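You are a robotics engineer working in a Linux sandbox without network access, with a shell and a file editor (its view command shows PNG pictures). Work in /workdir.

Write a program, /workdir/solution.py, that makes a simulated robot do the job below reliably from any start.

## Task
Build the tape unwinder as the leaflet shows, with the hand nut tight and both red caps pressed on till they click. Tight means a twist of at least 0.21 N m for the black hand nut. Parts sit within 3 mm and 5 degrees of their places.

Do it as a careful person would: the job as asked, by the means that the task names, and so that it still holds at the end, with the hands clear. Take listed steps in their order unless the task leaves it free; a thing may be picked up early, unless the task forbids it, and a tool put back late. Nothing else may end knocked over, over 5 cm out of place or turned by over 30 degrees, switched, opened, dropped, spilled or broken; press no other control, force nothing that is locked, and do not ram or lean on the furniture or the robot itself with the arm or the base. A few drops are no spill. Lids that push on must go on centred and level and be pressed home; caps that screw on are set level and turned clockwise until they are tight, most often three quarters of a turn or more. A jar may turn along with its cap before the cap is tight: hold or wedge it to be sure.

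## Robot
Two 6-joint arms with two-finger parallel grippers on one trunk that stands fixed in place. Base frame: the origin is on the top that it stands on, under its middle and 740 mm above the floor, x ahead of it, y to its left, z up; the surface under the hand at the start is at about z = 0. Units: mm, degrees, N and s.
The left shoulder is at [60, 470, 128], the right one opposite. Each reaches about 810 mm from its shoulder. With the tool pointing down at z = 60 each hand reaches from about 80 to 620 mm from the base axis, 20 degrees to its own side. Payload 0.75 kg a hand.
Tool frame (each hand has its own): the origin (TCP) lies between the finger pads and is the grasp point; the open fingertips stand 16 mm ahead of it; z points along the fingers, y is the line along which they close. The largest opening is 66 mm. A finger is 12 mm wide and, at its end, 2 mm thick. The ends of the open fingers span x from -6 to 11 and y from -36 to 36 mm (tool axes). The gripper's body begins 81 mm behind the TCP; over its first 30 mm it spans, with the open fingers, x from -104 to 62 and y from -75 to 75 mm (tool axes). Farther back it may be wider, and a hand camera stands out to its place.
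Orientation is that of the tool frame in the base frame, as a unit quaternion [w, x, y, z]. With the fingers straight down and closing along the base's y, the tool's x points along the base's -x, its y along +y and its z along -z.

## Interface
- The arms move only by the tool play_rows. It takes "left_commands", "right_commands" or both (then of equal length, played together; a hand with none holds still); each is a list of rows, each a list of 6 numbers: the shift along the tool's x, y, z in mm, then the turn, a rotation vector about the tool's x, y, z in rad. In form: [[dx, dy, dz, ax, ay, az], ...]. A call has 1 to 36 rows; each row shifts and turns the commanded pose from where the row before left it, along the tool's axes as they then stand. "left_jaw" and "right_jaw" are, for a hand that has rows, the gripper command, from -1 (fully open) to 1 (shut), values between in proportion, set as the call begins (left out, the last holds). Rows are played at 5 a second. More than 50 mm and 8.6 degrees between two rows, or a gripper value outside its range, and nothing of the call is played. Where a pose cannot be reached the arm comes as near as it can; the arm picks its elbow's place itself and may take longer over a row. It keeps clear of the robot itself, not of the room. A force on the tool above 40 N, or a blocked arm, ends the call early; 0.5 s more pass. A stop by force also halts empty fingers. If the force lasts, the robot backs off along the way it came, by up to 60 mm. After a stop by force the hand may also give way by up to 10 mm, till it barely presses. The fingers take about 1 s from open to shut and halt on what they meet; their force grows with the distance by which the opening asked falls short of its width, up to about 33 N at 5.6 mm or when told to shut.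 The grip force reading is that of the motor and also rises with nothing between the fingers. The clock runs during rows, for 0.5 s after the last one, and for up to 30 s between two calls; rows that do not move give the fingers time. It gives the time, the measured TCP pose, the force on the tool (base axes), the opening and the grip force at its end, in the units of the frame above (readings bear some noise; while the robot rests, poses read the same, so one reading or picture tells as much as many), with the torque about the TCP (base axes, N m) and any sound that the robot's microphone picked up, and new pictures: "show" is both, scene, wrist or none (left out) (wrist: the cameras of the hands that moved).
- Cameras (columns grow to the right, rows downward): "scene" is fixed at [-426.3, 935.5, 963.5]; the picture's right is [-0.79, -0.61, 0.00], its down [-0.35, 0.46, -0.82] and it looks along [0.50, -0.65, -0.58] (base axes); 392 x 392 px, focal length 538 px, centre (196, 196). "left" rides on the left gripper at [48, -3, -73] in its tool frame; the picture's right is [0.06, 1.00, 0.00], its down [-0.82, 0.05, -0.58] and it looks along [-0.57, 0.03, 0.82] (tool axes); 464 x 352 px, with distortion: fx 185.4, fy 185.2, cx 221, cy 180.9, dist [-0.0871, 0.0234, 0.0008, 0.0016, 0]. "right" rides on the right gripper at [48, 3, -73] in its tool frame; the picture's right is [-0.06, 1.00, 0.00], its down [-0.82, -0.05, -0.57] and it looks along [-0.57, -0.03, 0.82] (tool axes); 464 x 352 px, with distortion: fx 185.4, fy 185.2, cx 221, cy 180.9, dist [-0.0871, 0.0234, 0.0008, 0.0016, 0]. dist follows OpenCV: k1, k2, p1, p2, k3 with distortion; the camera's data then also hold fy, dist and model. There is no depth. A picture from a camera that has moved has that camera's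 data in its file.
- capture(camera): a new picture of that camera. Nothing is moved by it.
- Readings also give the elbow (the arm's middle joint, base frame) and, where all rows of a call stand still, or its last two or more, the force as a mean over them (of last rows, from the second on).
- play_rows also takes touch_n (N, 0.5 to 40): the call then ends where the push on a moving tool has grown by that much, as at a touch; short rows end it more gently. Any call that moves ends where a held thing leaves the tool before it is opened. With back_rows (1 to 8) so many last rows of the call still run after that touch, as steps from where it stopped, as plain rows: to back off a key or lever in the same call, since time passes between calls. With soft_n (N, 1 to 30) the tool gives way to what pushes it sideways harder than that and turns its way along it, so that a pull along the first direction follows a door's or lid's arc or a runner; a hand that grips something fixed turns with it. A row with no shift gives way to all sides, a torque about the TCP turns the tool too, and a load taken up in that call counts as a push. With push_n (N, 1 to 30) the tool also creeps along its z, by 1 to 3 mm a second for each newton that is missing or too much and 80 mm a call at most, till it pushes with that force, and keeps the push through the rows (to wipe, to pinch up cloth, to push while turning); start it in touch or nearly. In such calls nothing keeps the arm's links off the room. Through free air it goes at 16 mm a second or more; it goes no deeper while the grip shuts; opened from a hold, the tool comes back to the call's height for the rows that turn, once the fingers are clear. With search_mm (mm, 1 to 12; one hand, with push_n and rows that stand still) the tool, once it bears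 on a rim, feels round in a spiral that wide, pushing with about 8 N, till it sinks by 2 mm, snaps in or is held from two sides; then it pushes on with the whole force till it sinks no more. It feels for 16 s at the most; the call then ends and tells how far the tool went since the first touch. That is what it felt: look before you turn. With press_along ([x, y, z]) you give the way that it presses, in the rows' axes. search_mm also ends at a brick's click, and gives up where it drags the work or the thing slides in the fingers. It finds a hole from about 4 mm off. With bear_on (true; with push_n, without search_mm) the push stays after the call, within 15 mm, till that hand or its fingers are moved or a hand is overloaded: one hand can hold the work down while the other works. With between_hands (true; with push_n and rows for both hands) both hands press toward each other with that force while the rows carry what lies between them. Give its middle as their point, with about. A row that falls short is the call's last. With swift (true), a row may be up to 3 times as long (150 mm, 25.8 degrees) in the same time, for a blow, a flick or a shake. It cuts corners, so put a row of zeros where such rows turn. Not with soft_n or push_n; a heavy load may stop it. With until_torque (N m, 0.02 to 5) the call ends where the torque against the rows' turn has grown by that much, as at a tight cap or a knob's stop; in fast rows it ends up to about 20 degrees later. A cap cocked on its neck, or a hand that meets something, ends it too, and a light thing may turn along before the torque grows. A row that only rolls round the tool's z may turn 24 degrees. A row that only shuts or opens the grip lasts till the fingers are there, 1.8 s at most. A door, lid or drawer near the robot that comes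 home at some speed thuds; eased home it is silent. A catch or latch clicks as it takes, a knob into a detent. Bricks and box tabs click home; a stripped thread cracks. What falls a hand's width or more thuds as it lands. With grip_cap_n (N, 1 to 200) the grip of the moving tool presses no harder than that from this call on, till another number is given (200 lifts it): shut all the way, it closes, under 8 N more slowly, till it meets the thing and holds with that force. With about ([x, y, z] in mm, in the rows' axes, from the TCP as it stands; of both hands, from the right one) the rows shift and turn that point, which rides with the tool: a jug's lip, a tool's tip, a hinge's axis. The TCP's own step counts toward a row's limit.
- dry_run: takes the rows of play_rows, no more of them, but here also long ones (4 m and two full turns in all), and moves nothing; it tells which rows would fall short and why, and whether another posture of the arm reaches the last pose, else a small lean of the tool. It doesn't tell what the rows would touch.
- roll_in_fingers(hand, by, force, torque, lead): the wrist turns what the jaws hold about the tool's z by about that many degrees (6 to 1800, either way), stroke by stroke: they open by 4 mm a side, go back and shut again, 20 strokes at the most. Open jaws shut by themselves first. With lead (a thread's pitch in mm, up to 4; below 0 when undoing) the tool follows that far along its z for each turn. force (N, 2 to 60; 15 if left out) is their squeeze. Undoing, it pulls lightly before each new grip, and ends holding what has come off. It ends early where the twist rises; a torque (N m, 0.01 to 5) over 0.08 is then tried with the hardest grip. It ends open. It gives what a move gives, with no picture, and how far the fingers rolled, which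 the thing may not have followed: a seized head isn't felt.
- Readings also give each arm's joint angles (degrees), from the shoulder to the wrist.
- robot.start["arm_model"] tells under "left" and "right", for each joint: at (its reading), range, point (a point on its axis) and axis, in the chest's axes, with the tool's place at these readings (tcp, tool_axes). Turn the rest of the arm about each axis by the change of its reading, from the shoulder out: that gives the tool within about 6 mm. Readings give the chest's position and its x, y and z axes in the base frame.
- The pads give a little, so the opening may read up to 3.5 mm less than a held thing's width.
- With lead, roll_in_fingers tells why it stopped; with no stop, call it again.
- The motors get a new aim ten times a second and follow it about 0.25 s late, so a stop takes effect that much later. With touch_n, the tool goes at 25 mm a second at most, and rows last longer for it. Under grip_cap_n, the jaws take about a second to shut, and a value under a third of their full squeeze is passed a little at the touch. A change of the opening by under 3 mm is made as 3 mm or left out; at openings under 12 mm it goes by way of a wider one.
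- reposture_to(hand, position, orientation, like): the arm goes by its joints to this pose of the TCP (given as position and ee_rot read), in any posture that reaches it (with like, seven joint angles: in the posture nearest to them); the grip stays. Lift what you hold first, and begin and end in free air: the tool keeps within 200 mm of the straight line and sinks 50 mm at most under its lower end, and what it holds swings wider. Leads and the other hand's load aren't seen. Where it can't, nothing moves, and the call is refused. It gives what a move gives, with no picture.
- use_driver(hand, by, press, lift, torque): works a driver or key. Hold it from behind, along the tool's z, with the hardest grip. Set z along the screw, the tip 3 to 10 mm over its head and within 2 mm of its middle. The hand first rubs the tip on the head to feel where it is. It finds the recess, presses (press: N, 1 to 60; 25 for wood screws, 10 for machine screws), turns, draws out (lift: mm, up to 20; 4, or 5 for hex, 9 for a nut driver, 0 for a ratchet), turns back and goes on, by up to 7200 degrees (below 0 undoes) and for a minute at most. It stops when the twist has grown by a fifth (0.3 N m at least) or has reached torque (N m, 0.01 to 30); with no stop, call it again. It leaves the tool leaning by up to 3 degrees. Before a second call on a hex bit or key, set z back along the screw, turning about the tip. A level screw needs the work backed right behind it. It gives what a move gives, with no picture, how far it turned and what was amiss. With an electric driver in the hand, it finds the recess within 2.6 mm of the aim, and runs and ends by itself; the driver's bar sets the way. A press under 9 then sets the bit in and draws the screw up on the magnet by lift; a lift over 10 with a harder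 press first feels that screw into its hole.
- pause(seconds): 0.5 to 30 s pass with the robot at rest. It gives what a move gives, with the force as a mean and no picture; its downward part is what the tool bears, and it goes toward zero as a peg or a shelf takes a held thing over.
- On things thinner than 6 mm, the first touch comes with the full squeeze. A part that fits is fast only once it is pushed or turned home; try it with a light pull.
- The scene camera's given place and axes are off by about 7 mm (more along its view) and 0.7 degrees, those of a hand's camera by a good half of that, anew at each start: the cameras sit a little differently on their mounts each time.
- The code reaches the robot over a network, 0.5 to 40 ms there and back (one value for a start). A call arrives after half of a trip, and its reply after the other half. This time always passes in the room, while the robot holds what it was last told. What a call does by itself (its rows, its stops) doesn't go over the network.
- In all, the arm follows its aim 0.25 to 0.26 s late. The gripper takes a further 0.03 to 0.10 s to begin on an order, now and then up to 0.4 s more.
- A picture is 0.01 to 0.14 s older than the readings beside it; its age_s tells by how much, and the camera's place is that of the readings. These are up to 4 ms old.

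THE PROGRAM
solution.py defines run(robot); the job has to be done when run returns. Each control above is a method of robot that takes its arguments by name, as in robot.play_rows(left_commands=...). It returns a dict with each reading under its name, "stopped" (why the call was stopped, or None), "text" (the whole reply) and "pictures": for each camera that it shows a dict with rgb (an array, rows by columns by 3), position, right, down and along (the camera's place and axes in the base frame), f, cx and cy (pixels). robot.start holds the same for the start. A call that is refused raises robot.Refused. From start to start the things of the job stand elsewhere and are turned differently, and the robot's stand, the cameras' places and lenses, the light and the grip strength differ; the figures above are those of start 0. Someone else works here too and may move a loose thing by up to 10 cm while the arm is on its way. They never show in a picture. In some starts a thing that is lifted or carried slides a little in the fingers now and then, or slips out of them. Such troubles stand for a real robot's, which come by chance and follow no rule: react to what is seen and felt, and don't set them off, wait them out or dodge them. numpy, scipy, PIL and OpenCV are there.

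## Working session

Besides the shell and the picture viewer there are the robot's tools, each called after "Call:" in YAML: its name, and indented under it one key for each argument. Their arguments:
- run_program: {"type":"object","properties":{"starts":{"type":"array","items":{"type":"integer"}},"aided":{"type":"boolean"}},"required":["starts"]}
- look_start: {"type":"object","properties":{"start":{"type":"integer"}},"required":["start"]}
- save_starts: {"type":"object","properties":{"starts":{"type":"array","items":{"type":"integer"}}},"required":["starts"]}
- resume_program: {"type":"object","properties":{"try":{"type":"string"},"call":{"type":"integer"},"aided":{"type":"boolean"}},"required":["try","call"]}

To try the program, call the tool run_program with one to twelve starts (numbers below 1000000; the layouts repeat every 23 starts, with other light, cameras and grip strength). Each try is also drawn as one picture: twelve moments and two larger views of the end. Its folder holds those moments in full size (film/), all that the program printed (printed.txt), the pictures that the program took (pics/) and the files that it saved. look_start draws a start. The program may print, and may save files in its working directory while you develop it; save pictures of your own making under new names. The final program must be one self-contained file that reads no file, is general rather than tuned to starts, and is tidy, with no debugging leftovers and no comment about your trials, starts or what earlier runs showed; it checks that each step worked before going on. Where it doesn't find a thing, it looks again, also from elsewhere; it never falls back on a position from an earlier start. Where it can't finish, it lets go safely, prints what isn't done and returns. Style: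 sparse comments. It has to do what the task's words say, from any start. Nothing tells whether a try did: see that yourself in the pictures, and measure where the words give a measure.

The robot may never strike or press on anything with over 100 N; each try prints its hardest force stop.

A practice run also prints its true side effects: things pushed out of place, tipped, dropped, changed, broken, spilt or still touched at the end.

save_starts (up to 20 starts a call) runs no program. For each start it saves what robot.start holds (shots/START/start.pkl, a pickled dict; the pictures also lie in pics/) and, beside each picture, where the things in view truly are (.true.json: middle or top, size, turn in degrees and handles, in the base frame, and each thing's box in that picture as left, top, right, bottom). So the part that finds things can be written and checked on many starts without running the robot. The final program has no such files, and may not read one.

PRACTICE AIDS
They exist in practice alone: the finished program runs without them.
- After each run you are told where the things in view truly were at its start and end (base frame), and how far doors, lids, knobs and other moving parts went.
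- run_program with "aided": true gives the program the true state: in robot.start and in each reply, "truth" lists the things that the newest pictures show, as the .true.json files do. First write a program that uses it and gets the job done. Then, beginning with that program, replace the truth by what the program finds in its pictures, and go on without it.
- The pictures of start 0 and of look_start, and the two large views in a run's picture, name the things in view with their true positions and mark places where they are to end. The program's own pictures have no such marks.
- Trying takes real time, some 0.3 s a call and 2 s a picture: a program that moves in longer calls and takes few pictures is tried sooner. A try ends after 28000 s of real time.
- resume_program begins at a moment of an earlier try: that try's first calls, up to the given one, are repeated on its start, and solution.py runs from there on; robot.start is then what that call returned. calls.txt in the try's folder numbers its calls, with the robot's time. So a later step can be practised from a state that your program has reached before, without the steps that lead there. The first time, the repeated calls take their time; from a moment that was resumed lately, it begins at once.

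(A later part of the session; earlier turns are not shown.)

```bash
cd /workdir && wc -l src/*.py && cat src/a_geom.py src/b_view.py src/c_calib.py
```

```text
  156 src/a_geom.py
  125 src/b_view.py
  217 src/c_calib.py
  160 src/d_shape.py
   48 src/da_parts.py
  151 src/e_arm.py
  299 src/f_find.py
  140 src/g_plan.py
  358 src/h_job.py
 1654 total
"""Builds the tape unwinder: cork ring, blue flange, film roll, black flange, spacer, hand nut,
two guide rollers and two caps. All positions come from the hand cameras."""
import copy
import itertools
from contextlib import suppress
from dataclasses import dataclass, replace
from functools import cached_property, partial

import cv2
import numpy as np
from scipy.spatial import cKDTree
from scipy.spatial.transform import Rotation

UP = np.array([0.0, 0.0, 1.0])
TOOL_DOWN = np.diag([-1.0, 1.0, -1.0])
rad = np.radians


class Trouble(Exception):
    """A step did not work out; `dropped` is a part as it was when it left the fingers."""

    def __init__(self, reason, dropped=None):
        super().__init__(reason)
        self.dropped = dropped


def norm(v):
    return np.linalg.norm(v, axis=-1)


def unit(v):
    return v / np.maximum(norm(v), 1e-12)[..., None]


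def turn(vector):
    return Rotation.from_rotvec(vector).as_matrix()


def turn_vector(matrix):
    return Rotation.from_matrix(matrix).as_rotvec()


def rot_x(a):
    c, s = np.cos(a), np.sin(a)
    return np.array([[1, 0, 0], [0, c, -s], [0, s, c]])


def rot_y(a):
    c, s = np.cos(a), np.sin(a)
    return np.array([[c, 0, s], [0, 1, 0], [-s, 0, c]])


def rot_z(a):
    c, s = np.cos(a), np.sin(a)
    return np.array([[c, -s, 0], [s, c, 0], [0, 0, 1]])


def heading(v):
    return np.arctan2(v[1], v[0])


def angle_between(a, b):
    return np.degrees(np.arccos(np.clip(np.dot(a, b), -1, 1)))


def frame_along(axis):
    """The least turn that takes z to the axis."""
    side = np.cross(UP, axis)
    if norm(side) < 1e-9:
        return np.eye(3) if axis[2] > 0 else TOOL_DOWN.copy()
    return turn(unit(side) * np.arctan2(norm(side), axis[2]))


def lattice(step, *reaches):
    """All points of a grid that reaches so far to both sides along each axis."""
    return step * np.array(list(itertools.product(*(range(-round(r / step), round(r / step) + 1) for r in reaches))))


def tool_frame(yaw, pitch=0.0, roll=0.0):
    """Fingers down, then pitched up toward the heading `yaw`."""
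    return rot_z(yaw) @ rot_y(-pitch) @ rot_x(roll) @ TOOL_DOWN


class Kinematics:
    """A six-joint arm with a spherical wrist, measured out from the robot's own arm model."""
    JOINTS = [0, 1, 3, 4, 5, 6]

    def __init__(self, start, side):
        model = start["arm_model"][side]
        points = np.array(model["point"])
        self.limits = rad(model["range"])[self.JOINTS]
        self.spin = np.sign(model["axis"][0][2])
        self.shoulder, self.stand = points[1] + [0, 0, round(start["chest position"][2])], np.eye(3)
        upper = points[3] - points[1]
        self.upper = norm(upper)
        self.fore = norm(points[5] - points[3])
        self.hand = norm(model["tcp"] - points[5])
        self.crank = np.arctan2(np.dot(upper, np.cross(model["axis"][1], UP)), upper[2]) - rad(model["at"][1])

    def chain(self, q):
        """Tool position and axes, then a point on each joint and its axis."""
        waist = self.stand @ rot_z(self.spin * q[0])
        elbow = self.shoulder + waist @ rot_y(q[1] + self.crank)[:, 2] * self.upper
        fore = waist @ rot_y(q[1] + q[2])
        wrist = elbow + fore[:, 2] * self.fore
        rolled = fore @ rot_z(self.spin * q[3])
        tool = rolled @ rot_y(q[4]) @ rot_z(self.spin * q[5])
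        points = np.array([self.shoulder, self.shoulder, elbow, wrist, wrist, wrist])
        axes = np.array([self.spin * waist[:, 2], waist[:, 1], waist[:, 1], self.spin * fore[:, 2], rolled[:, 1],
                         self.spin * tool[:, 2]])
        return wrist + tool[:, 2] * self.hand, tool, points, axes

    def pose(self, q):
        return self.chain(q)[:2]

    def jacobian(self, q, at=None):
        p, _, points, axes = self.chain(q)
        return np.vstack([np.cross(axes, (p if at is None else at) - points).T, axes.T])

    def place_wrist(self, wrist):
        """The first three joints for this wrist position, or None."""
        w = (wrist - self.shoulder) @ self.stand
        c = (w @ w - self.upper ** 2 - self.fore ** 2) / (2 * self.upper * self.fore)
        if abs(c) >= 1:
            return None
        bend = np.arccos(c)
        lean = np.arctan2(norm(w[:2]), w[2]) - np.arctan2(self.fore * np.sin(bend), self.upper + self.fore * c)
        return np.array([self.spin * heading(w), lean - self.crank, bend + self.crank])

    def solve(self, p, R):
        q = self.place_wrist(p - R[:, 2] * self.hand)
        if q is None:
            return None
        m = (self.stand @ rot_z(self.spin * q[0]) @ rot_y(q[1] + q[2])).T @ R
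        return np.r_[q, self.spin * heading(m[:, 2]), np.arccos(np.clip(m[2, 2], -1, 1)),
                     self.spin * np.arctan2(m[2, 1], -m[2, 0])]

    def leeway(self, q):
        """By how many degrees the joints stay off their ends and off postures in which the arm steers badly."""
        if q is None:
            return -np.inf
        return np.degrees(min(*(q - self.limits[:, 0]), *(self.limits[:, 1] - q), (q[2] - self.crank - rad(15)) / 2,
                              q[4] - rad(8), rad(105) - abs(q[3])))

    def sweep(self, q0, q1, count):
        """Joint angles on the way, with the wrist going round the shoulder and the tool keeping its slope."""
        ends = []
        for q in (q0, q1):
            w = self.chain(q)[2][3] - self.shoulder
            ends.append(np.array([norm(w[:2]), heading(w), w[2], q[3], q[1] + q[2] + q[4], q[5]]))
        path = []
        for t in np.arange(1, count + 1) / count:
            r, a, z, roll, slope, spin = ends[0] + (ends[1] - ends[0]) * t
            q = self.place_wrist(self.shoulder + [r * np.cos(a), r * np.sin(a), z])
            path.append(np.r_[q, roll, slope - q[1] - q[2], spin])
        return path


class Lens:
    def __init__(self, picture):
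        self.focal = np.array([picture["f"], picture.get("fy", picture["f"])])
        self.centre = np.array([picture["cx"], picture["cy"]]) - 0.5
        self.dist = np.array(picture.get("dist", np.zeros(5)), float)

    def project(self, points):
        depth = np.maximum(points[..., 2], 1e-3)
        x, y = np.clip(points[..., 0] / depth, -2, 2), np.clip(points[..., 1] / depth, -2, 2)
        k1, k2, p1, p2, k3 = self.dist
        r = x * x + y * y
        gain = 1 + r * (k1 + r * (k2 + r * k3))
        bent = np.stack([x * gain + 2 * p1 * x * y + p2 * (r + 2 * x * x),
                         y * gain + 2 * p2 * x * y + p1 * (r + 2 * y * y)], -1)
        return bent * self.focal + self.centre

    def rays(self, pixels):
        pixels = np.asarray(pixels, float)
        rays = np.ones(pixels.shape[:-1] + (3,))
        rays[..., :2] = (pixels - self.centre) / self.focal
        for _ in range(10):
            rays[..., :2] += (pixels - self.project(rays)) / self.focal
        return unit(rays)


def sample(image, pixels, mode=cv2.INTER_LINEAR):
    flat = pixels.reshape(-1, 2).astype(np.float32)
    padded = np.zeros((len(flat) // 256 + 1, 256, 2), np.float32)
    padded.reshape(-1, 2)[:len(flat)] = flat
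    values = cv2.remap(image, padded, None, mode, borderMode=cv2.BORDER_REPLICATE)
    return values.reshape(-1, *image.shape[2:])[:len(flat)].reshape(pixels.shape[:-1] + image.shape[2:])


class View:
    """A picture with the camera's place (p) and axes (R); `clear` marks what the fingers leave free."""

    def __init__(self, rgb, lens, p=None, R=None):
        self.rgb, self.lens, self.p, self.R = rgb, lens, p, R
        self.image = cv2.GaussianBlur(rgb.astype(np.float32), (0, 0), 0.6)
        self.clear = np.pad(np.ones((rgb.shape[0] - 8, rgb.shape[1] - 8), np.uint8), 4)

    @cached_property
    def ridges(self):
        """For eight directions of the normal, from 0 to 255: how clearly an edge runs through each pixel."""
        right, down = (cv2.Sobel(self.image, -1, *order) / 8 for order in ((1, 0), (0, 1)))
        slopes = [norm(right * np.float32(np.cos(a)) + down * np.float32(np.sin(a))) ** 2 for a in np.arange(8) * np.pi / 8]
        peaks = cv2.dilate(slopes[0] + slopes[4], np.ones((3, 3)))
        maps = [slopes[i] / (peaks + 3 * slopes[i - 4] + 6 ** 2) for i in range(8)]
        return np.uint8([255 * cv2.GaussianBlur(ridge ** 2, (0, 0), 0.7) for ridge in maps])

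    def project(self, points):
        return self.lens.project((points - self.p) @ self.R)

    def rays(self, pixels):
        return self.lens.rays(pixels) @ self.R.T

    def sees(self, points):
        return sample(self.clear, self.project(points), cv2.INTER_NEAREST) > 0

    def on_plane(self, pixels, height):
        rays = self.rays(pixels)
        return self.p + rays * ((height - self.p[2]) / np.minimum(rays[..., 2], -1e-3))[..., None]

    def outline(self, points, tangents):
        """Pixels, their normals, and how each point's shift moves its pixel."""
        pixels = self.project(points + np.vstack([np.zeros(3), np.eye(3) * 0.01])[:, None])
        slope = (pixels[1:] - pixels[0]) * 100
        along = unit(np.einsum("knc,nk->nc", slope, tangents))
        return pixels[0], np.c_[along[:, 1], -along[:, 0]], slope

    def votes(self, points, tangents, shifts):
        """For each shift of an outline, how many of its points come to lie on edges."""
        pixels, normals, slope = self.outline(points, tangents)
        rows, columns = self.clear.shape
        x, y = (np.clip(shifts @ slope[..., i] + pixels[:, i] + 0.5, 0, size - 1).astype(int)
                for i, size in enumerate((columns, rows)))
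        direction = np.round(heading(normals.T) * 8 / np.pi).astype(int) % 8
        return self.ridges.take((direction * rows + y) * columns + x).sum(1) / 255

    def edges(self, pixels, normals, reach):
        """The offset to the nearest strong edge along each normal, and its strength."""
        steps = np.arange(-np.ceil(reach * 2) - 2, np.ceil(reach * 2) + 3) * 0.5
        line = pixels[:, None] + normals[:, None] * steps[:, None]
        along = np.c_[-normals[:, 1], normals[:, 0]][:, None] * 0.7
        profile = (sample(self.image, line + along, cv2.INTER_CUBIC) + sample(self.image, line - along, cv2.INTER_CUBIC))
        strength = norm(profile[:, 2:] - profile[:, :-2]) / 2
        before, here, after = strength[:, :-2], strength[:, 1:-1], strength[:, 2:]
        worth = np.sqrt(here) * (here >= before) * (here > after) * np.exp(-0.5 * (steps[2:-2] / (0.7 * reach)) ** 2)
        at = np.arange(len(pixels)), worth.argmax(1)
        bend = np.minimum(before[at] - 2 * here[at] + after[at], -1e-6)
        offset = steps[2:-2][at[1]] + 0.25 * np.clip((before[at] - after[at]) / bend, -1, 1)
        return offset, here[at] * (worth[at] > 0)

    def equations(self, points, tangents, pivot, reach):
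        """Normal equations for the shift and turn about `pivot` that bring an outline onto its edges."""
        if len(points) < 4:
            return np.zeros((6, 6)), np.zeros(6)
        pixels, normals, slope = self.outline(points, tangents)
        offset, strength = self.edges(pixels, normals, reach)
        weight = strength ** 2 / (strength ** 2 + 8 ** 2) / (1 + (offset / (0.3 * reach)) ** 2) ** 2 / 0.5 ** 2
        slope = np.einsum("knc,nc->nk", slope, normals)
        jacobian = np.c_[slope, np.cross(points - pivot, slope)]
        return jacobian.T @ (jacobian * weight[:, None]), jacobian.T @ (offset * weight)

    def agreement(self, points, tangents):
        """From 0 to 1 for each point of an outline: whether an edge peaks there and runs along it."""
        if len(points) < 4:
            return np.zeros(0)
        pixels, normals, _ = self.outline(points, tangents)
        offset, strength = self.edges(pixels, normals, 1.5)
        along = np.c_[-normals[:, 1], normals[:, 0]]
        pixels = pixels + normals * offset[:, None]
        lengthwise = norm(sample(self.image, pixels + along / 2) - sample(self.image, pixels - along / 2))
        return strength ** 2 / (strength ** 2 + 8 * lengthwise ** 2 + 6 ** 2) * np.exp(-0.5 * (offset / 0.8) ** 2)


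def segment(a, b, spacing):
    count = max(2, int(norm(b - a) / spacing))
    return a + (b - a) * ((np.arange(count) + 0.5) / count)[:, None], np.tile(unit(b - a), (count, 1))


def join(pieces):
    return tuple(np.concatenate(column) for column in zip(*pieces))


# The outline of a finger as the hand camera sees it: far edge, tip, near edge (tool axes, y from the pad).
FINGER = np.array([[-16.15, 4.07, -24.0], [-1.55, 0.0, 16.3], [8.1, 0.46, 17.96], [15.43, 18.2, -20.0]])
FINGER_KNUCKLE = np.array([18.6, 25.9, -36.5])


def finger_outline(width):
    pieces = []
    for side in (1, -1):
        corners = (FINGER + [0, width / 2, 0]) * [1, side, 1]
        for a, b in zip(corners, corners[1:]):
            pieces.append(segment(a + unit(b - a) * 1.2, b - unit(b - a) * 1.2, 1.0))
    return join(pieces)


def camera_axes(picture):
    return Rotation.from_matrix(np.array([picture["right"], picture["down"], picture["along"]]).T).as_matrix()


class Sight:
    """Where a hand and its camera truly are over the bench, given what the motors read."""

    def __init__(self, start, side):
        self.side, self.kin, self.stated_kin = side, Kinematics(start, side), Kinematics(start, side)
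        picture = start["pictures"][side]
        self.lens = Lens(picture)
        rows, columns = picture["rgb"].shape[:2]
        self.pixel_rays = self.lens.rays(np.stack(np.meshgrid(np.arange(columns), np.arange(rows)), -1))
        self.offsets = np.zeros(6)
        self.stated_mount = self.mount_in(start)
        self.mount = self.stated_mount

    def read_joints(self, reply):
        return rad(reply[self.side + "_joint angles"])[Kinematics.JOINTS]

    def finer_joints(self, reply, p, R):
        """Stated poses have more digits than the joint readings."""
        joints, finer = self.read_joints(reply), self.stated_kin.solve(np.asarray(p), R)
        return finer if finer is not None and np.abs(finer - joints).max() < rad(1) else joints

    def mount_in(self, reply):
        p, R = self.stated_kin.pose(self.read_joints(reply))
        picture = reply["pictures"][self.side]
        return (picture["position"] - p) @ R, R.T @ camera_axes(picture)

    def average_mount(self, replies):
        mounts = [self.mount_in(reply) for reply in replies]
        self.stated_mount = (np.mean([p for p, _ in mounts], 0),
                             Rotation.from_matrix([R for _, R in mounts]).mean().as_matrix())
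        self.mount = self.stated_mount

    def view(self, reply):
        picture = reply["pictures"][self.side]
        view = View(picture["rgb"], self.lens)
        view.sight, view.width = self, reply[self.side + "_grip_width"]
        R = camera_axes(picture) @ self.stated_mount[1].T
        view.q = self.finer_joints(reply, picture["position"] - R @ self.stated_mount[0], R)
        self.place(view)
        view.clear = view.clear * self.past_fingers(view.width)
        return view

    def place(self, view):
        view.tool = p, R = self.kin.pose(view.q + self.offsets)
        view.p, view.R = p + R @ self.mount[0], R @ self.mount[1]

    def past_fingers(self, width, margin=0.012):
        eye, axes = self.mount
        covered = np.zeros(self.pixel_rays.shape[:2], bool)
        for side in (1, -1):
            far, tip_far, tip_near, near, knuckle, outward, inside = (
                np.vstack([FINGER, FINGER_KNUCKLE, FINGER_KNUCKLE + [0, 30, 0], [2, 14, -30]])
                + [0, width / 2, 0]) * [1, side, 1] - eye

            def within(a, b):
                normal = unit(np.cross(a, b))
                return self.pixel_rays @ (normal @ axes * np.sign(normal @ inside)) > -margin

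            covered |= within(far, tip_far) & ((within(tip_far, tip_near) & within(tip_near, near))
                                               | (within(knuckle, outward) & ~within(tip_near, near)))
        return ~covered

    def fit_mount(self, fingers):
        """Finds the camera's place from the fingers in a picture whose background is averaged away."""
        eye, axes = self.mount
        points, tangents = finger_outline(fingers.width)
        fingers.p, fingers.R = eye, axes
        _, normals, _ = fingers.outline(points, tangents)
        shifts = lattice(1.0, 16, 16, 16)
        few = slice(None, None, 4)
        pixels = fingers.project(points[few] - shifts[:, None])
        shade = np.minimum(fingers.image.max(2), 130)
        step = sample(shade, pixels + 2 * normals[few]) - sample(shade, pixels - 2 * normals[few])
        fingers.p = eye + shifts[np.abs(step).mean(1).argmax()]
        for reach in (3, 3, 2, 2):
            H, g = fingers.equations(points, tangents, fingers.p, reach)
            fingers.p = fingers.p - np.linalg.solve(H[:3, :3] + np.eye(3), g[:3])
        self.mount = fingers.p, axes


def match_features(views):
    """Pairs of views, and the rays in which both see the same spot."""
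    sift = cv2.SIFT_create(nfeatures=900, contrastThreshold=0.015, enable_precise_upscale=True)
    found = {}
    for i, view in enumerate(views):
        grey = cv2.cvtColor(view.rgb, cv2.COLOR_RGB2GRAY)
        spots, marks = sift.detectAndCompute(grey, cv2.erode(view.clear, np.ones((9, 9))))
        if len(spots) > 10:
            found[i] = view.lens.rays([spot.pt for spot in spots]), np.sqrt(marks / marks.sum(1, keepdims=True))
    pairs = []
    for i, j in itertools.combinations(found, 2):
        likeness = found[i][1] @ found[j][1].T
        best = likeness.argmax(1)
        second, first = np.sqrt(np.maximum(2 - 2 * np.partition(likeness, -2, 1)[:, -2:], 0)).T
        good = np.flatnonzero((first < 0.75 * second) & (likeness.argmax(0)[best] == np.arange(len(best))))
        if len(good) >= 6 and norm(views[i].p - views[j].p) > 20:
            pairs.append((np.full(len(good), i), np.full(len(good), j), found[i][0][good], found[j][0][best[good]]))
    if not pairs:
        raise Trouble("the hand cameras show nothing to calibrate on")
    return join(pairs)


def slides(lever):
    """How a shift and a turn about some pivot shift and turn a point at this lever from it."""
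    return np.block([[np.eye(3), np.cross(np.eye(3), lever).T], [np.zeros((3, 3)), np.eye(3)]])


class Calibration:
    """Solves for the joint offsets and camera mounts of both arms, and for how the robot stands on the bench."""
    SPREAD = np.r_[np.tile(np.r_[rad([1, 0.5, 0.5, 3, 3, 3]), [5] * 3, rad([0.3] * 3)], 2), 2, rad([0.4, 0.4])]

    def __init__(self, sights, replies):
        self.sights, self.views, self.fingers = sights, [], []
        for sight in sights:
            mine = [reply for reply in replies if sight.side in reply["pictures"]]
            sight.average_mount(mine)
            average = View(np.mean([reply["pictures"][sight.side]["rgb"] for reply in mine], 0), sight.lens)
            average.width = np.median([reply[sight.side + "_grip_width"] for reply in mine])
            sight.fit_mount(average)
            self.fingers.append(average)
            self.views += [sight.view(reply) for reply in mine]
        self.x = np.zeros(len(self.SPREAD))
        self.x[6:9], self.x[18:21] = (sight.mount[0] - sight.stated_mount[0] for sight in sights)
        self.advance(0)
        self.matches = match_features(self.views)
        for iteration in range(18):
            self.advance(np.linalg.solve(*self.equations(max(0.4, 10 * 0.7 ** iteration))))
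        if np.sum(np.abs(self.misses()[0]) < 0.4) < 300:
            raise Trouble("the hand cameras could not be calibrated")

    def effect(self, view):
        """How the unknowns shift and turn the view's camera."""
        effect, at = np.zeros((6, len(self.x))), 12 * self.sights.index(view.sight)
        effect[:, at:at + 6] = view.sight.kin.jacobian(view.q + view.sight.offsets, view.p)
        effect[:3, at + 6:at + 9] = effect[3:, at + 9:at + 12] = view.tool[1]
        effect[:, 24:] = slides(view.p)[:, 2:5]
        return effect

    def ray_pairs(self):
        first, second, a, b = self.matches
        places, axes = np.array([v.p for v in self.views]), np.array([v.R for v in self.views])
        return (places[first], places[second] - places[first],
                np.einsum("nij,nj->ni", axes[first], a), np.einsum("nij,nj->ni", axes[second], b))

    def misses(self):
        """By how many pixels matched rays pass each other, and the slopes of that."""
        _, gap, a, b = self.ray_pairs()
        across, effect = np.cross(a, b), np.array([self.effect(view) for view in self.views])
        scale = self.sights[0].lens.focal[0] / np.hypot(norm(np.cross(gap, a)), norm(np.cross(gap, b)))
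        slopes = (np.einsum("nk,nkx->nx", np.c_[-across, np.cross(a, np.cross(b, gap))], effect[self.matches[0]])
                  + np.einsum("nk,nkx->nx", np.c_[across, np.cross(b, np.cross(gap, a))], effect[self.matches[1]]))
        return np.sum(gap * across, 1) * scale, slopes * scale[:, None]

    def equations(self, tolerance):
        miss, slopes = self.misses()
        weight = 1 / (1 + (miss / tolerance) ** 2) ** 2 / (1.5 * tolerance) ** 2
        H = slopes.T @ (slopes * weight[:, None]) + np.diag(self.SPREAD ** -2)
        g = -slopes.T @ (weight * miss) - self.x / self.SPREAD ** 2
        for at, sight, average in zip((slice(6, 12), slice(18, 24)), self.sights, self.fingers):
            average.p, average.R = sight.mount
            finger_H, finger_g = average.equations(*finger_outline(average.width), average.p, 2)
            H[at, at] += finger_H
            g[at] -= finger_g
        return H, g

    def advance(self, step):
        self.x += step
        for sight, x in zip(self.sights, self.x[:24].reshape(2, 12)):
            sight.kin.stand = turn([*self.x[25:], 0])
            sight.kin.shoulder = sight.kin.stand @ sight.stated_kin.shoulder + UP * self.x[24]
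            sight.offsets = x[:6].copy()
            sight.mount = sight.stated_mount[0] + x[6:9], turn(x[9:]) @ sight.stated_mount[1]
        for view in self.views:
            view.sight.place(view)

    def refine(self, plates):
        """Adds the edges of plates whose size and height are known, and slides these along."""
        views, count = [views_of(plate.middle, self.views, 16) for plate in plates], len(self.x)
        for reach in (4, 4, 3, 3, 2, 2, 1.5, 1.5, 1.5):
            H, g = (np.pad(term, (0, 3 * len(plates))) for term in self.equations(0.4))
            for i, plate in enumerate(plates):
                for view in views[i]:
                    edge_H, edge_g = view.equations(*plate.outline(view), view.p, reach)
                    effect = np.pad(-self.effect(view), ((0, 0), (0, 3 * len(plates))))
                    effect[:, count + 3 * i:count + 3 * i + 3] = slides(view.p - plate.p)[:, [0, 1, 5]]
                    H += effect.T @ edge_H @ effect
                    g += effect.T @ edge_g
            step = np.linalg.solve(H + 1e-6 * np.eye(len(g)), g)
            self.advance(step[:count])
            for plate, (x, y, yaw) in zip(plates, step[count:].reshape(-1, 3)):
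                plate.p, plate.R = plate.p + [x, y, 0], rot_z(yaw) @ plate.R

    def cloud(self):
        origin, gap, a, b = self.ray_pairs()
        across = np.cross(a, b)
        depth = np.sum(np.cross(gap, b) * across, 1) / np.maximum(norm(across), 1e-6) ** 2
        return (origin + a * depth[:, None])[(np.abs(self.misses()[0]) < 0.5) & (norm(across) > 0.2) & (depth > 0)]
```

```bash
cd /workdir && cat src/d_shape.py src/da_parts.py src/e_arm.py
```

```text
def circle(centre, radius, spacing):
    count = int(np.clip(2 * np.pi * radius / spacing, 16, 90))
    a = np.arange(count) * 2 * np.pi / count
    return (centre + radius * np.c_[np.cos(a), np.sin(a), 0 * a]), np.c_[-np.sin(a), np.cos(a), 0 * a]


def within_radius(start, way, radius):
    """The stretch of each ray that lies within a radius of the z axis."""
    a, b = np.sum(way[:, :2] ** 2, 1) + 1e-9, np.sum(start[:, :2] * way[:, :2], 1)
    root = np.sqrt(np.maximum(b * b - a * (np.sum(start[:, :2] ** 2, 1) - radius ** 2), 0))
    return (-b - root) / a, (-b + root) / a


def within_slab(start, way, low, high):
    a, b = (low - start) / (way + 1e-9), (high - start) / (way + 1e-9)
    return np.minimum(a, b), np.maximum(a, b)


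class Turned:
    """A round thing, given by its profile (radius, height) and the radius of its bore."""

    def __init__(self, profile, bore=0.0, foot=(0, 0, 0), blind=False):
        self.profile, self.bore, self.foot, self.blind = profile, bore, np.array(foot, float), blind
        self.sections = [(min(r0, r1), z0, z1) for (r0, z0), (r1, z1) in zip(profile, profile[1:]) if z1 > z0]
        self.radius, self.height = np.max(profile, 0)
        self.waist = next((radius + bore) / 2 for radius, _, top in self.sections if top > self.height / 2)

    def outline(self, eye, spacing):
        rims = self.profile + [(self.bore, z) for z in (0, self.height)[:2 - self.blind] if self.bore]
        pieces = [circle(self.foot + UP * z, radius, spacing) for radius, z in rims]
        toward = eye - self.foot
        for (radius, bottom), (next_radius, top) in zip(self.profile, self.profile[1:]):
            if radius == next_radius and norm(toward[:2]) > 1.5 * radius:
                for side in (1, -1):
                    edge = rot_z(heading(toward) + side * np.arccos(radius / norm(toward[:2])))[:, 0] * radius
                    pieces.append(segment(self.foot + edge + UP * bottom, self.foot + edge + UP * top, spacing))
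        return join(pieces)

    def first_hit(self, start, way, grow):
        """How far along each ray it is met; 1 if it is not."""
        start, hit = start - self.foot, np.ones(len(start))
        hole = within_radius(start, way, 0 if self.blind else max(self.bore - grow, 0))
        for radius, bottom, top in self.sections:
            a, b = within_radius(start, way, radius + grow)
            c, d = within_slab(start[:, 2], way[:, 2], bottom - grow, top + grow)
            enter, leave = np.maximum(np.maximum(a, c), 0), np.minimum(np.minimum(b, d), 1)
            met = (enter < leave) & ((enter < hole[0]) | (leave > hole[1]))
            hit[met] = np.minimum(hit, enter)[met]
        return hit


class Plate:
    def __init__(self, length, width, bottom, top):
        self.low, self.high = np.array([-length / 2, -width / 2, bottom]), np.array([length / 2, width / 2, top])
        self.radius, self.height = norm(self.high), top

    def outline(self, eye, spacing):
        corners = self.high * [[1, 1, 1], [-1, 1, 1], [-1, -1, 1], [1, -1, 1]]
        return join([segment(a, b, 2 * spacing) for a, b in zip(corners, np.roll(corners, 1, 0))])

    def first_hit(self, start, way, grow):
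        enter, leave = within_slab(start, way, self.low - grow, self.high + grow)
        enter = np.maximum(enter.max(1), 0)
        return np.where(enter < np.minimum(leave.min(1), 1), enter, 1)


class Thing:
    """Shapes at a place (p) with axes (R)."""

    def __init__(self, shapes, p, R, kind=None):
        self.shapes, self.p, self.R, self.kind = shapes, np.array(p, float), R, kind

    @property
    def axis(self):
        return self.R[:, 2]

    @property
    def middle(self):
        return self.p + self.axis * self.shapes[0].height / 2

    @property
    def wall(self):
        """A ring of points inside its material."""
        return self.middle + circle(np.zeros(3), self.shapes[0].waist, 5)[0] @ self.R.T

    def at(self, p, R):
        return Thing(self.shapes, p, R, self.kind)

    def moved(self, step):
        """Itself after a shift and a turn about its middle."""
        rotation = turn(step[3:])
        return self.at(self.middle + step[:3] + rotation @ (self.p - self.middle), rotation @ self.R)

    def carried(self, p, R):
        """From the axes of a tool at this pose into those of the room."""
        return self.at(p + R @ self.p, R @ self.R)

    def relative(self, p, R):
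        return self.carried(-p @ R, R.T)

    def flipped(self):
        return self.at(self.p + self.axis * self.shapes[0].height, self.R @ TOOL_DOWN)

    def first_hit(self, start, end, grow):
        start, way = (start - self.p) @ self.R, (end - start) @ self.R
        return np.min([shape.first_hit(start, way, grow) for shape in self.shapes], 0)

    def hides(self, points, eye, grow=-0.05):
        return self.first_hit(points, eye, grow) < 1

    def outline(self, view, others=()):
        """The points of its edges that the view can see, and their directions."""
        spacing = 2.5 * norm(view.p - self.p) / view.lens.focal[0]
        points, tangents = join([shape.outline((view.p - self.p) @ self.R, spacing) for shape in self.shapes])
        points, tangents = self.p + points @ self.R.T, tangents @ self.R.T
        seen = view.sees(points) & ~self.hides(points, view.p)
        for other in others:
            seen &= ~other.hides(points, view.p, 1.0)
        return points[seen], tangents[seen]

    def matched(self, views, shifts, others=()):
        """The share of its outline that lies on edges at the best of the shifts, and itself there."""
        votes, count = np.zeros(len(shifts)), 10
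        for view in views:
            points, tangents = self.outline(view, others)
            few = slice(None, None, 1 + len(points) // 120)
            if len(points):
                votes += view.votes(points[few], tangents[few], shifts) * few.step
                count += len(points)
        return votes.max() / count, self.at(self.p + shifts[votes.argmax()], self.R)

    def fitted(self, views, spread, others=(), reaches=(3, 2.5, 2, 2, 1.5, 1.5)):
        """Itself, moved onto its edges in the views; `spread` is how far it may be off, in shift and turn."""
        thing, moved, stiffness = self, np.zeros(6), np.diag(np.asarray(spread, float) ** -2)
        for reach in reaches:
            terms = [view.equations(*thing.outline(view, others), thing.middle, reach) for view in views]
            step = np.linalg.solve(stiffness + sum(H for H, _ in terms), sum(g for _, g in terms) - stiffness @ moved)
            moved += step
            thing = thing.moved(step)
        return thing

    def evidence(self, views, others=()):
        """For each visible point of its outline, from 0 to 1: whether the picture has an edge there."""
        return np.concatenate([[]] + [view.agreement(*self.outline(view, others)) for view in views])

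    def shows_through(self, views, behind):
        """How clearly the views show those edges of another thing that it would have to hide."""
        evidence = [[]]
        for view in views:
            points, tangents = behind.outline(view)
            hidden = self.hides(points, view.p, -1.0)
            evidence.append(view.agreement(points[hidden], tangents[hidden]))
        evidence = np.concatenate(evidence)
        return evidence.sum() / (len(evidence) + 10)

    def score(self, views, others=()):
        evidence = self.evidence(views, others)
        return evidence.sum() / (len(evidence) + 10)


@dataclass(eq=False)
class Kind:
    name: str
    shape: Turned
    colour: tuple  # shares of red and green
    shade: int  # 1 if lighter than what it lies on, -1 if darker
    level: float  # the height at which it shows best from above
    grip_height: float
    grip_width: float
    grip_offset: float = 0.0
    reversible: bool = True

    @property
    def opening(self):
        return self.grip_width + 17

    @property
    def release(self):
        """A finger inside the roll has little room beside the spindle."""
        return self.grip_width + 7 if self.grip_offset else self.opening

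    def at(self, p, R):
        return Thing([self.shape], p, R, self)


GREY = (0.333, 0.333)
CORK = Kind("cork ring", Turned([(23, 0), (23, 12)], 6.4), (0.47, 0.35), 0, 10, 9, 45)
BLUE = Kind("blue flange", Turned([(58, 0), (58, 4), (37.5, 4), (37.5, 9), (12.4, 9), (12.4, 27)], 6.4),
            (0.17, 0.28), 0, 10, 19, 25, reversible=False)
ROLL = Kind("film roll", Turned([(55, 0), (55, 30)], 37.8), (0.35, 0.345), 1, 28, 23, 17, 46.5)
BLACK = Kind("black flange", Turned([(37, 0), (37, 5), (58, 5), (58, 9), (15.3, 9), (15.3, 25)], 6.4),
             GREY, -1, 10, 18.5, 31, reversible=False)
SPACER = Kind("spacer collar", Turned([(12, 0), (12, 12)], 6.4), GREY, 1, 10, 9, 23)
NUT = Kind("hand nut", Turned([(9.5, 0), (9.5, 5.5), (14.3, 5.5), (14.3, 18)], 3.7), GREY, -1, 16, 11.5, 28,
           reversible=False)
ROLLER = Kind("guide roller", Turned([(13, 0), (13, 1.5), (11.3, 1.5), (11.3, 30.5), (13, 30.5), (13, 32)], 4.3),
              GREY, 1, 28, 21, 22)
CAP = Kind("red cap", Turned([(9, 0), (9, 13), (6, 16)], 4, blind=True), (0.58, 0.22), 0, 16, 10.5, 17, reversible=False)

SPINDLE = Turned([(5.9, 0), (5.9, 74), (3.6, 74), (3.6, 94)], foot=(-40, 0, 16))
POSTS = [Turned([(3.9, 0), (3.9, 41)], foot=(75, y, 16)) for y in (32, -32)]
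BASE_PLATE = Plate(219.4, 118.4, 0, 15.7)
KIT_BOARD = Plate(280, 260, 0, 8)
LEAFLET_WIDTH = 420
TRUNK = Turned([(62, 0), (62, 110), (35, 110), (35, 390)])
TURRET = Turned([(120, 0), (120, 85), (80, 85), (80, 390)])


class Arm:
    """One arm. `q` are its true joint angles; `aim` is what it is taken to have been told."""
    BREAK_AWAY = rad([0.7, 1.6, 1.6, 1.2, 1.2, 1.2])

    def __init__(self, robot, side):
        self.robot, self.side = robot, side
        self.sight = Sight(robot.start, side)
        self.kin = self.sight.kin
        self.held, self.heard, self.parked, self.tried = None, "", False, []
        self.note(robot.start)
        self.aim = self.q

    def note(self, reply):
        self.reply, self.width = reply, reply[self.side + "_grip_width"]
        self.force = np.array(reply.get(self.side + "_mean force", reply[self.side + "_wrist_force"]))
        self.heard += str(reply.get("heard") or "")
        axes = Rotation.from_quat(np.roll(reply[self.side + "_ee_rot"], -1)).as_matrix()
        self.twist = -axes[:, 2] @ reply[self.side + "_moment"]
        self.read = self.sight.finer_joints(reply, reply[self.side + "_position"], axes)

    @property
    def q(self):
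        return self.read + self.sight.offsets

    @property
    def pose(self):
        return self.kin.pose(self.q)

    def where(self, point):
        p, R = self.pose
        return p + R @ point

    def play(self, path, rest=2, opening=None, look=False, **options):
        """Plays one row for each set of joint angles, then rests; returns a view if asked to look."""
        poses = [self.kin.pose(q - self.sight.offsets) for q in [self.aim] + path]
        rows = [np.r_[(p1 - p0) @ R0, turn_vector(R0.T @ R1)].tolist() for (p0, R0), (p1, R1) in zip(poses, poses[1:])]
        rows += [[0.0] * 6] * rest
        if opening is not None:
            options[self.side + "_jaw"] = float(np.clip(1 - opening / 33, -1, 1))
        for at in range(0, len(rows), 36):
            show = "wrist" if look and at + 36 >= len(rows) else "none"
            self.note(self.robot.play_rows(**{self.side + "_commands": rows[at:at + 36]}, show=show, **options))
            if self.reply["stopped"]:
                break
        if self.reply["stopped"] or "push_n" in options:
            self.aim = self.q
        elif path:
            self.aim = path[-1]
        if self.held and self.width < self.held.kind.grip_width - 6:
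            part, self.held = self.held.carried(*self.pose), None
            raise Trouble(f"the {part.kind.name} slipped out of the fingers", part)
        if look:
            return self.sight.view(self.reply) if self.side in self.reply["pictures"] else self.look()

    def look(self):
        return self.play([], rest=1, look=True)

    def sweep(self, q0, q1, pace=35.0):
        for count in itertools.count(1):
            path = self.kin.sweep(q0, q1, count)
            poses = [self.kin.pose(q) for q in [q0] + path]
            if all(norm(p1 - p0) < pace and norm(turn_vector(R0.T @ R1)) < rad(7.5)
                   for (p0, R0), (p1, R1) in zip(poses, poses[1:])):
                return path

    def line(self, q, shift, pace=4.0):
        p, R = self.kin.pose(q)
        count = int(np.ceil(norm(shift) / pace))
        path = [self.kin.solve(p + shift * (i + 1) / count, R) for i in range(count)]
        return list(itertools.takewhile(lambda step: step is not None, path))

    def shift(self, shift, pace=4.0, **options):
        return self.play(self.line(self.aim, shift, pace), **options)

    def open(self, opening):
        self.held = None
        self.play([], rest=3, opening=opening)

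    def roll(self, degrees, **options):
        count = int(np.ceil(abs(degrees) / 23))
        self.play([self.aim + [0, 0, 0, 0, 0, self.kin.spin * rad(degrees) * (i + 1) / count] for i in range(count)],
                  **options)

    def station(self, radius, azimuth, height, yaw=0, pitch=0, roll=0):
        """Joint angles for a place round the shoulder; angles count toward the other arm."""
        inward = -np.sign(self.kin.shoulder[1])
        p = self.kin.shoulder * [1, 1, 0] + rot_z(inward * rad(azimuth)) @ [radius, 0, height]
        return self.kin.solve(p, tool_frame(inward * rad(azimuth + yaw), rad(pitch), rad(roll)))

    def raised(self, q, height, radius):
        """The same pose, but at least so high, and drawn in to the radius or as far as it takes."""
        p, R = self.kin.pose(q)
        outward = (p - self.kin.shoulder) * [1, 1, 0]
        if p[2] >= height and norm(outward) <= radius:
            return q
        for back in max(0, norm(outward) - radius) + np.arange(0, 200, 5):
            higher = self.kin.solve(np.r_[p[:2], max(p[2], height)] - unit(outward) * back, R)
            if higher is not None and higher[2] - self.kin.crank > rad(20):
                return higher
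        return q

    def settle(self, p, R, tolerance, way=-UP, point=np.zeros(3), tries=12):
        """Comes in along `way` until a point of the tool rests on its line; joint friction needs a run-up."""
        goal = self.kin.solve(p, R)
        back = self.kin.solve(p - 10 * way, R)
        if goal is None or back is None:
            raise Trouble("a place is out of reach")
        run_up = np.where(back >= goal, 1, -1) * np.maximum(np.abs(back - goal), self.BREAK_AWAY)
        run_up[1] -= max(0, 8 - self.kin.pose(goal + run_up)[0][2] + p[2]) / norm((p - self.kin.shoulder)[:2])
        for attempt in range(tries):
            self.aim = self.q
            end = self.aim + (goal - self.aim) * (1 if attempt < 2 else 0.6)
            self.play(self.sweep(self.aim, end + run_up) + [end + run_up * t for t in (1, 1, 0.8, 0.6, 0.4, 0.2, 0)])
            miss = self.where(point) - p - R @ point
            if (norm(np.cross(miss, way)) < tolerance * (1 + 0.06 * attempt) and abs(miss @ way) < 2.5
                    and norm(turn_vector(self.pose[1] @ R.T)) < rad(1.2)):
                return
            if self.reply["stopped"] or (attempt >= 2 and norm(np.cross(miss, way)) > 3 and norm(self.force) > 12):
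                self.tried.append((p, R))
                raise Trouble(f"something is in the {self.side} hand's way")

    def lower(self, point, target, way=-UP):
        """Takes a point of the tool along `way` to the target, or until it bears on something; returns the gap left."""
        expected = np.inf
        for _ in range(30):
            miss = target - self.where(point)
            gap, push = miss @ way, -self.force @ way
            lead = (self.kin.pose(self.aim)[0] - self.pose[0]) @ way
            if gap < 0.7 or push > 22 or (push > 12 and gap > expected) or lead > 24:
                break
            step, aside = min(8, gap + 0.6), miss - gap * way
            self.shift(way * step + unit(aside) * np.clip(0.7 * (norm(aside) - 0.4), 0, 3), pace=2, rest=3)
            expected = gap - step / 4
        return gap

    def seek(self):
        """Feels round for the pin with the held part, and pushes it down as far as it goes."""
        self.play([], rest=3, push_n=8, search_mm=3, press_along=(-UP @ self.pose[1]).tolist())

    def relax(self):
        """A stop at a touch takes the strain off the joints, so that the hand does not spring aside as it opens."""
        self.shift(-UP * 8, pace=1, rest=1, touch_n=1.5)

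    def lift(self, point, height):
        """Goes straight up until a point of the tool is about so high."""
        for _ in range(4):
            short = height - self.where(point)[2]
            if short > 3:
                self.shift(UP * (short + 4), pace=7)
```

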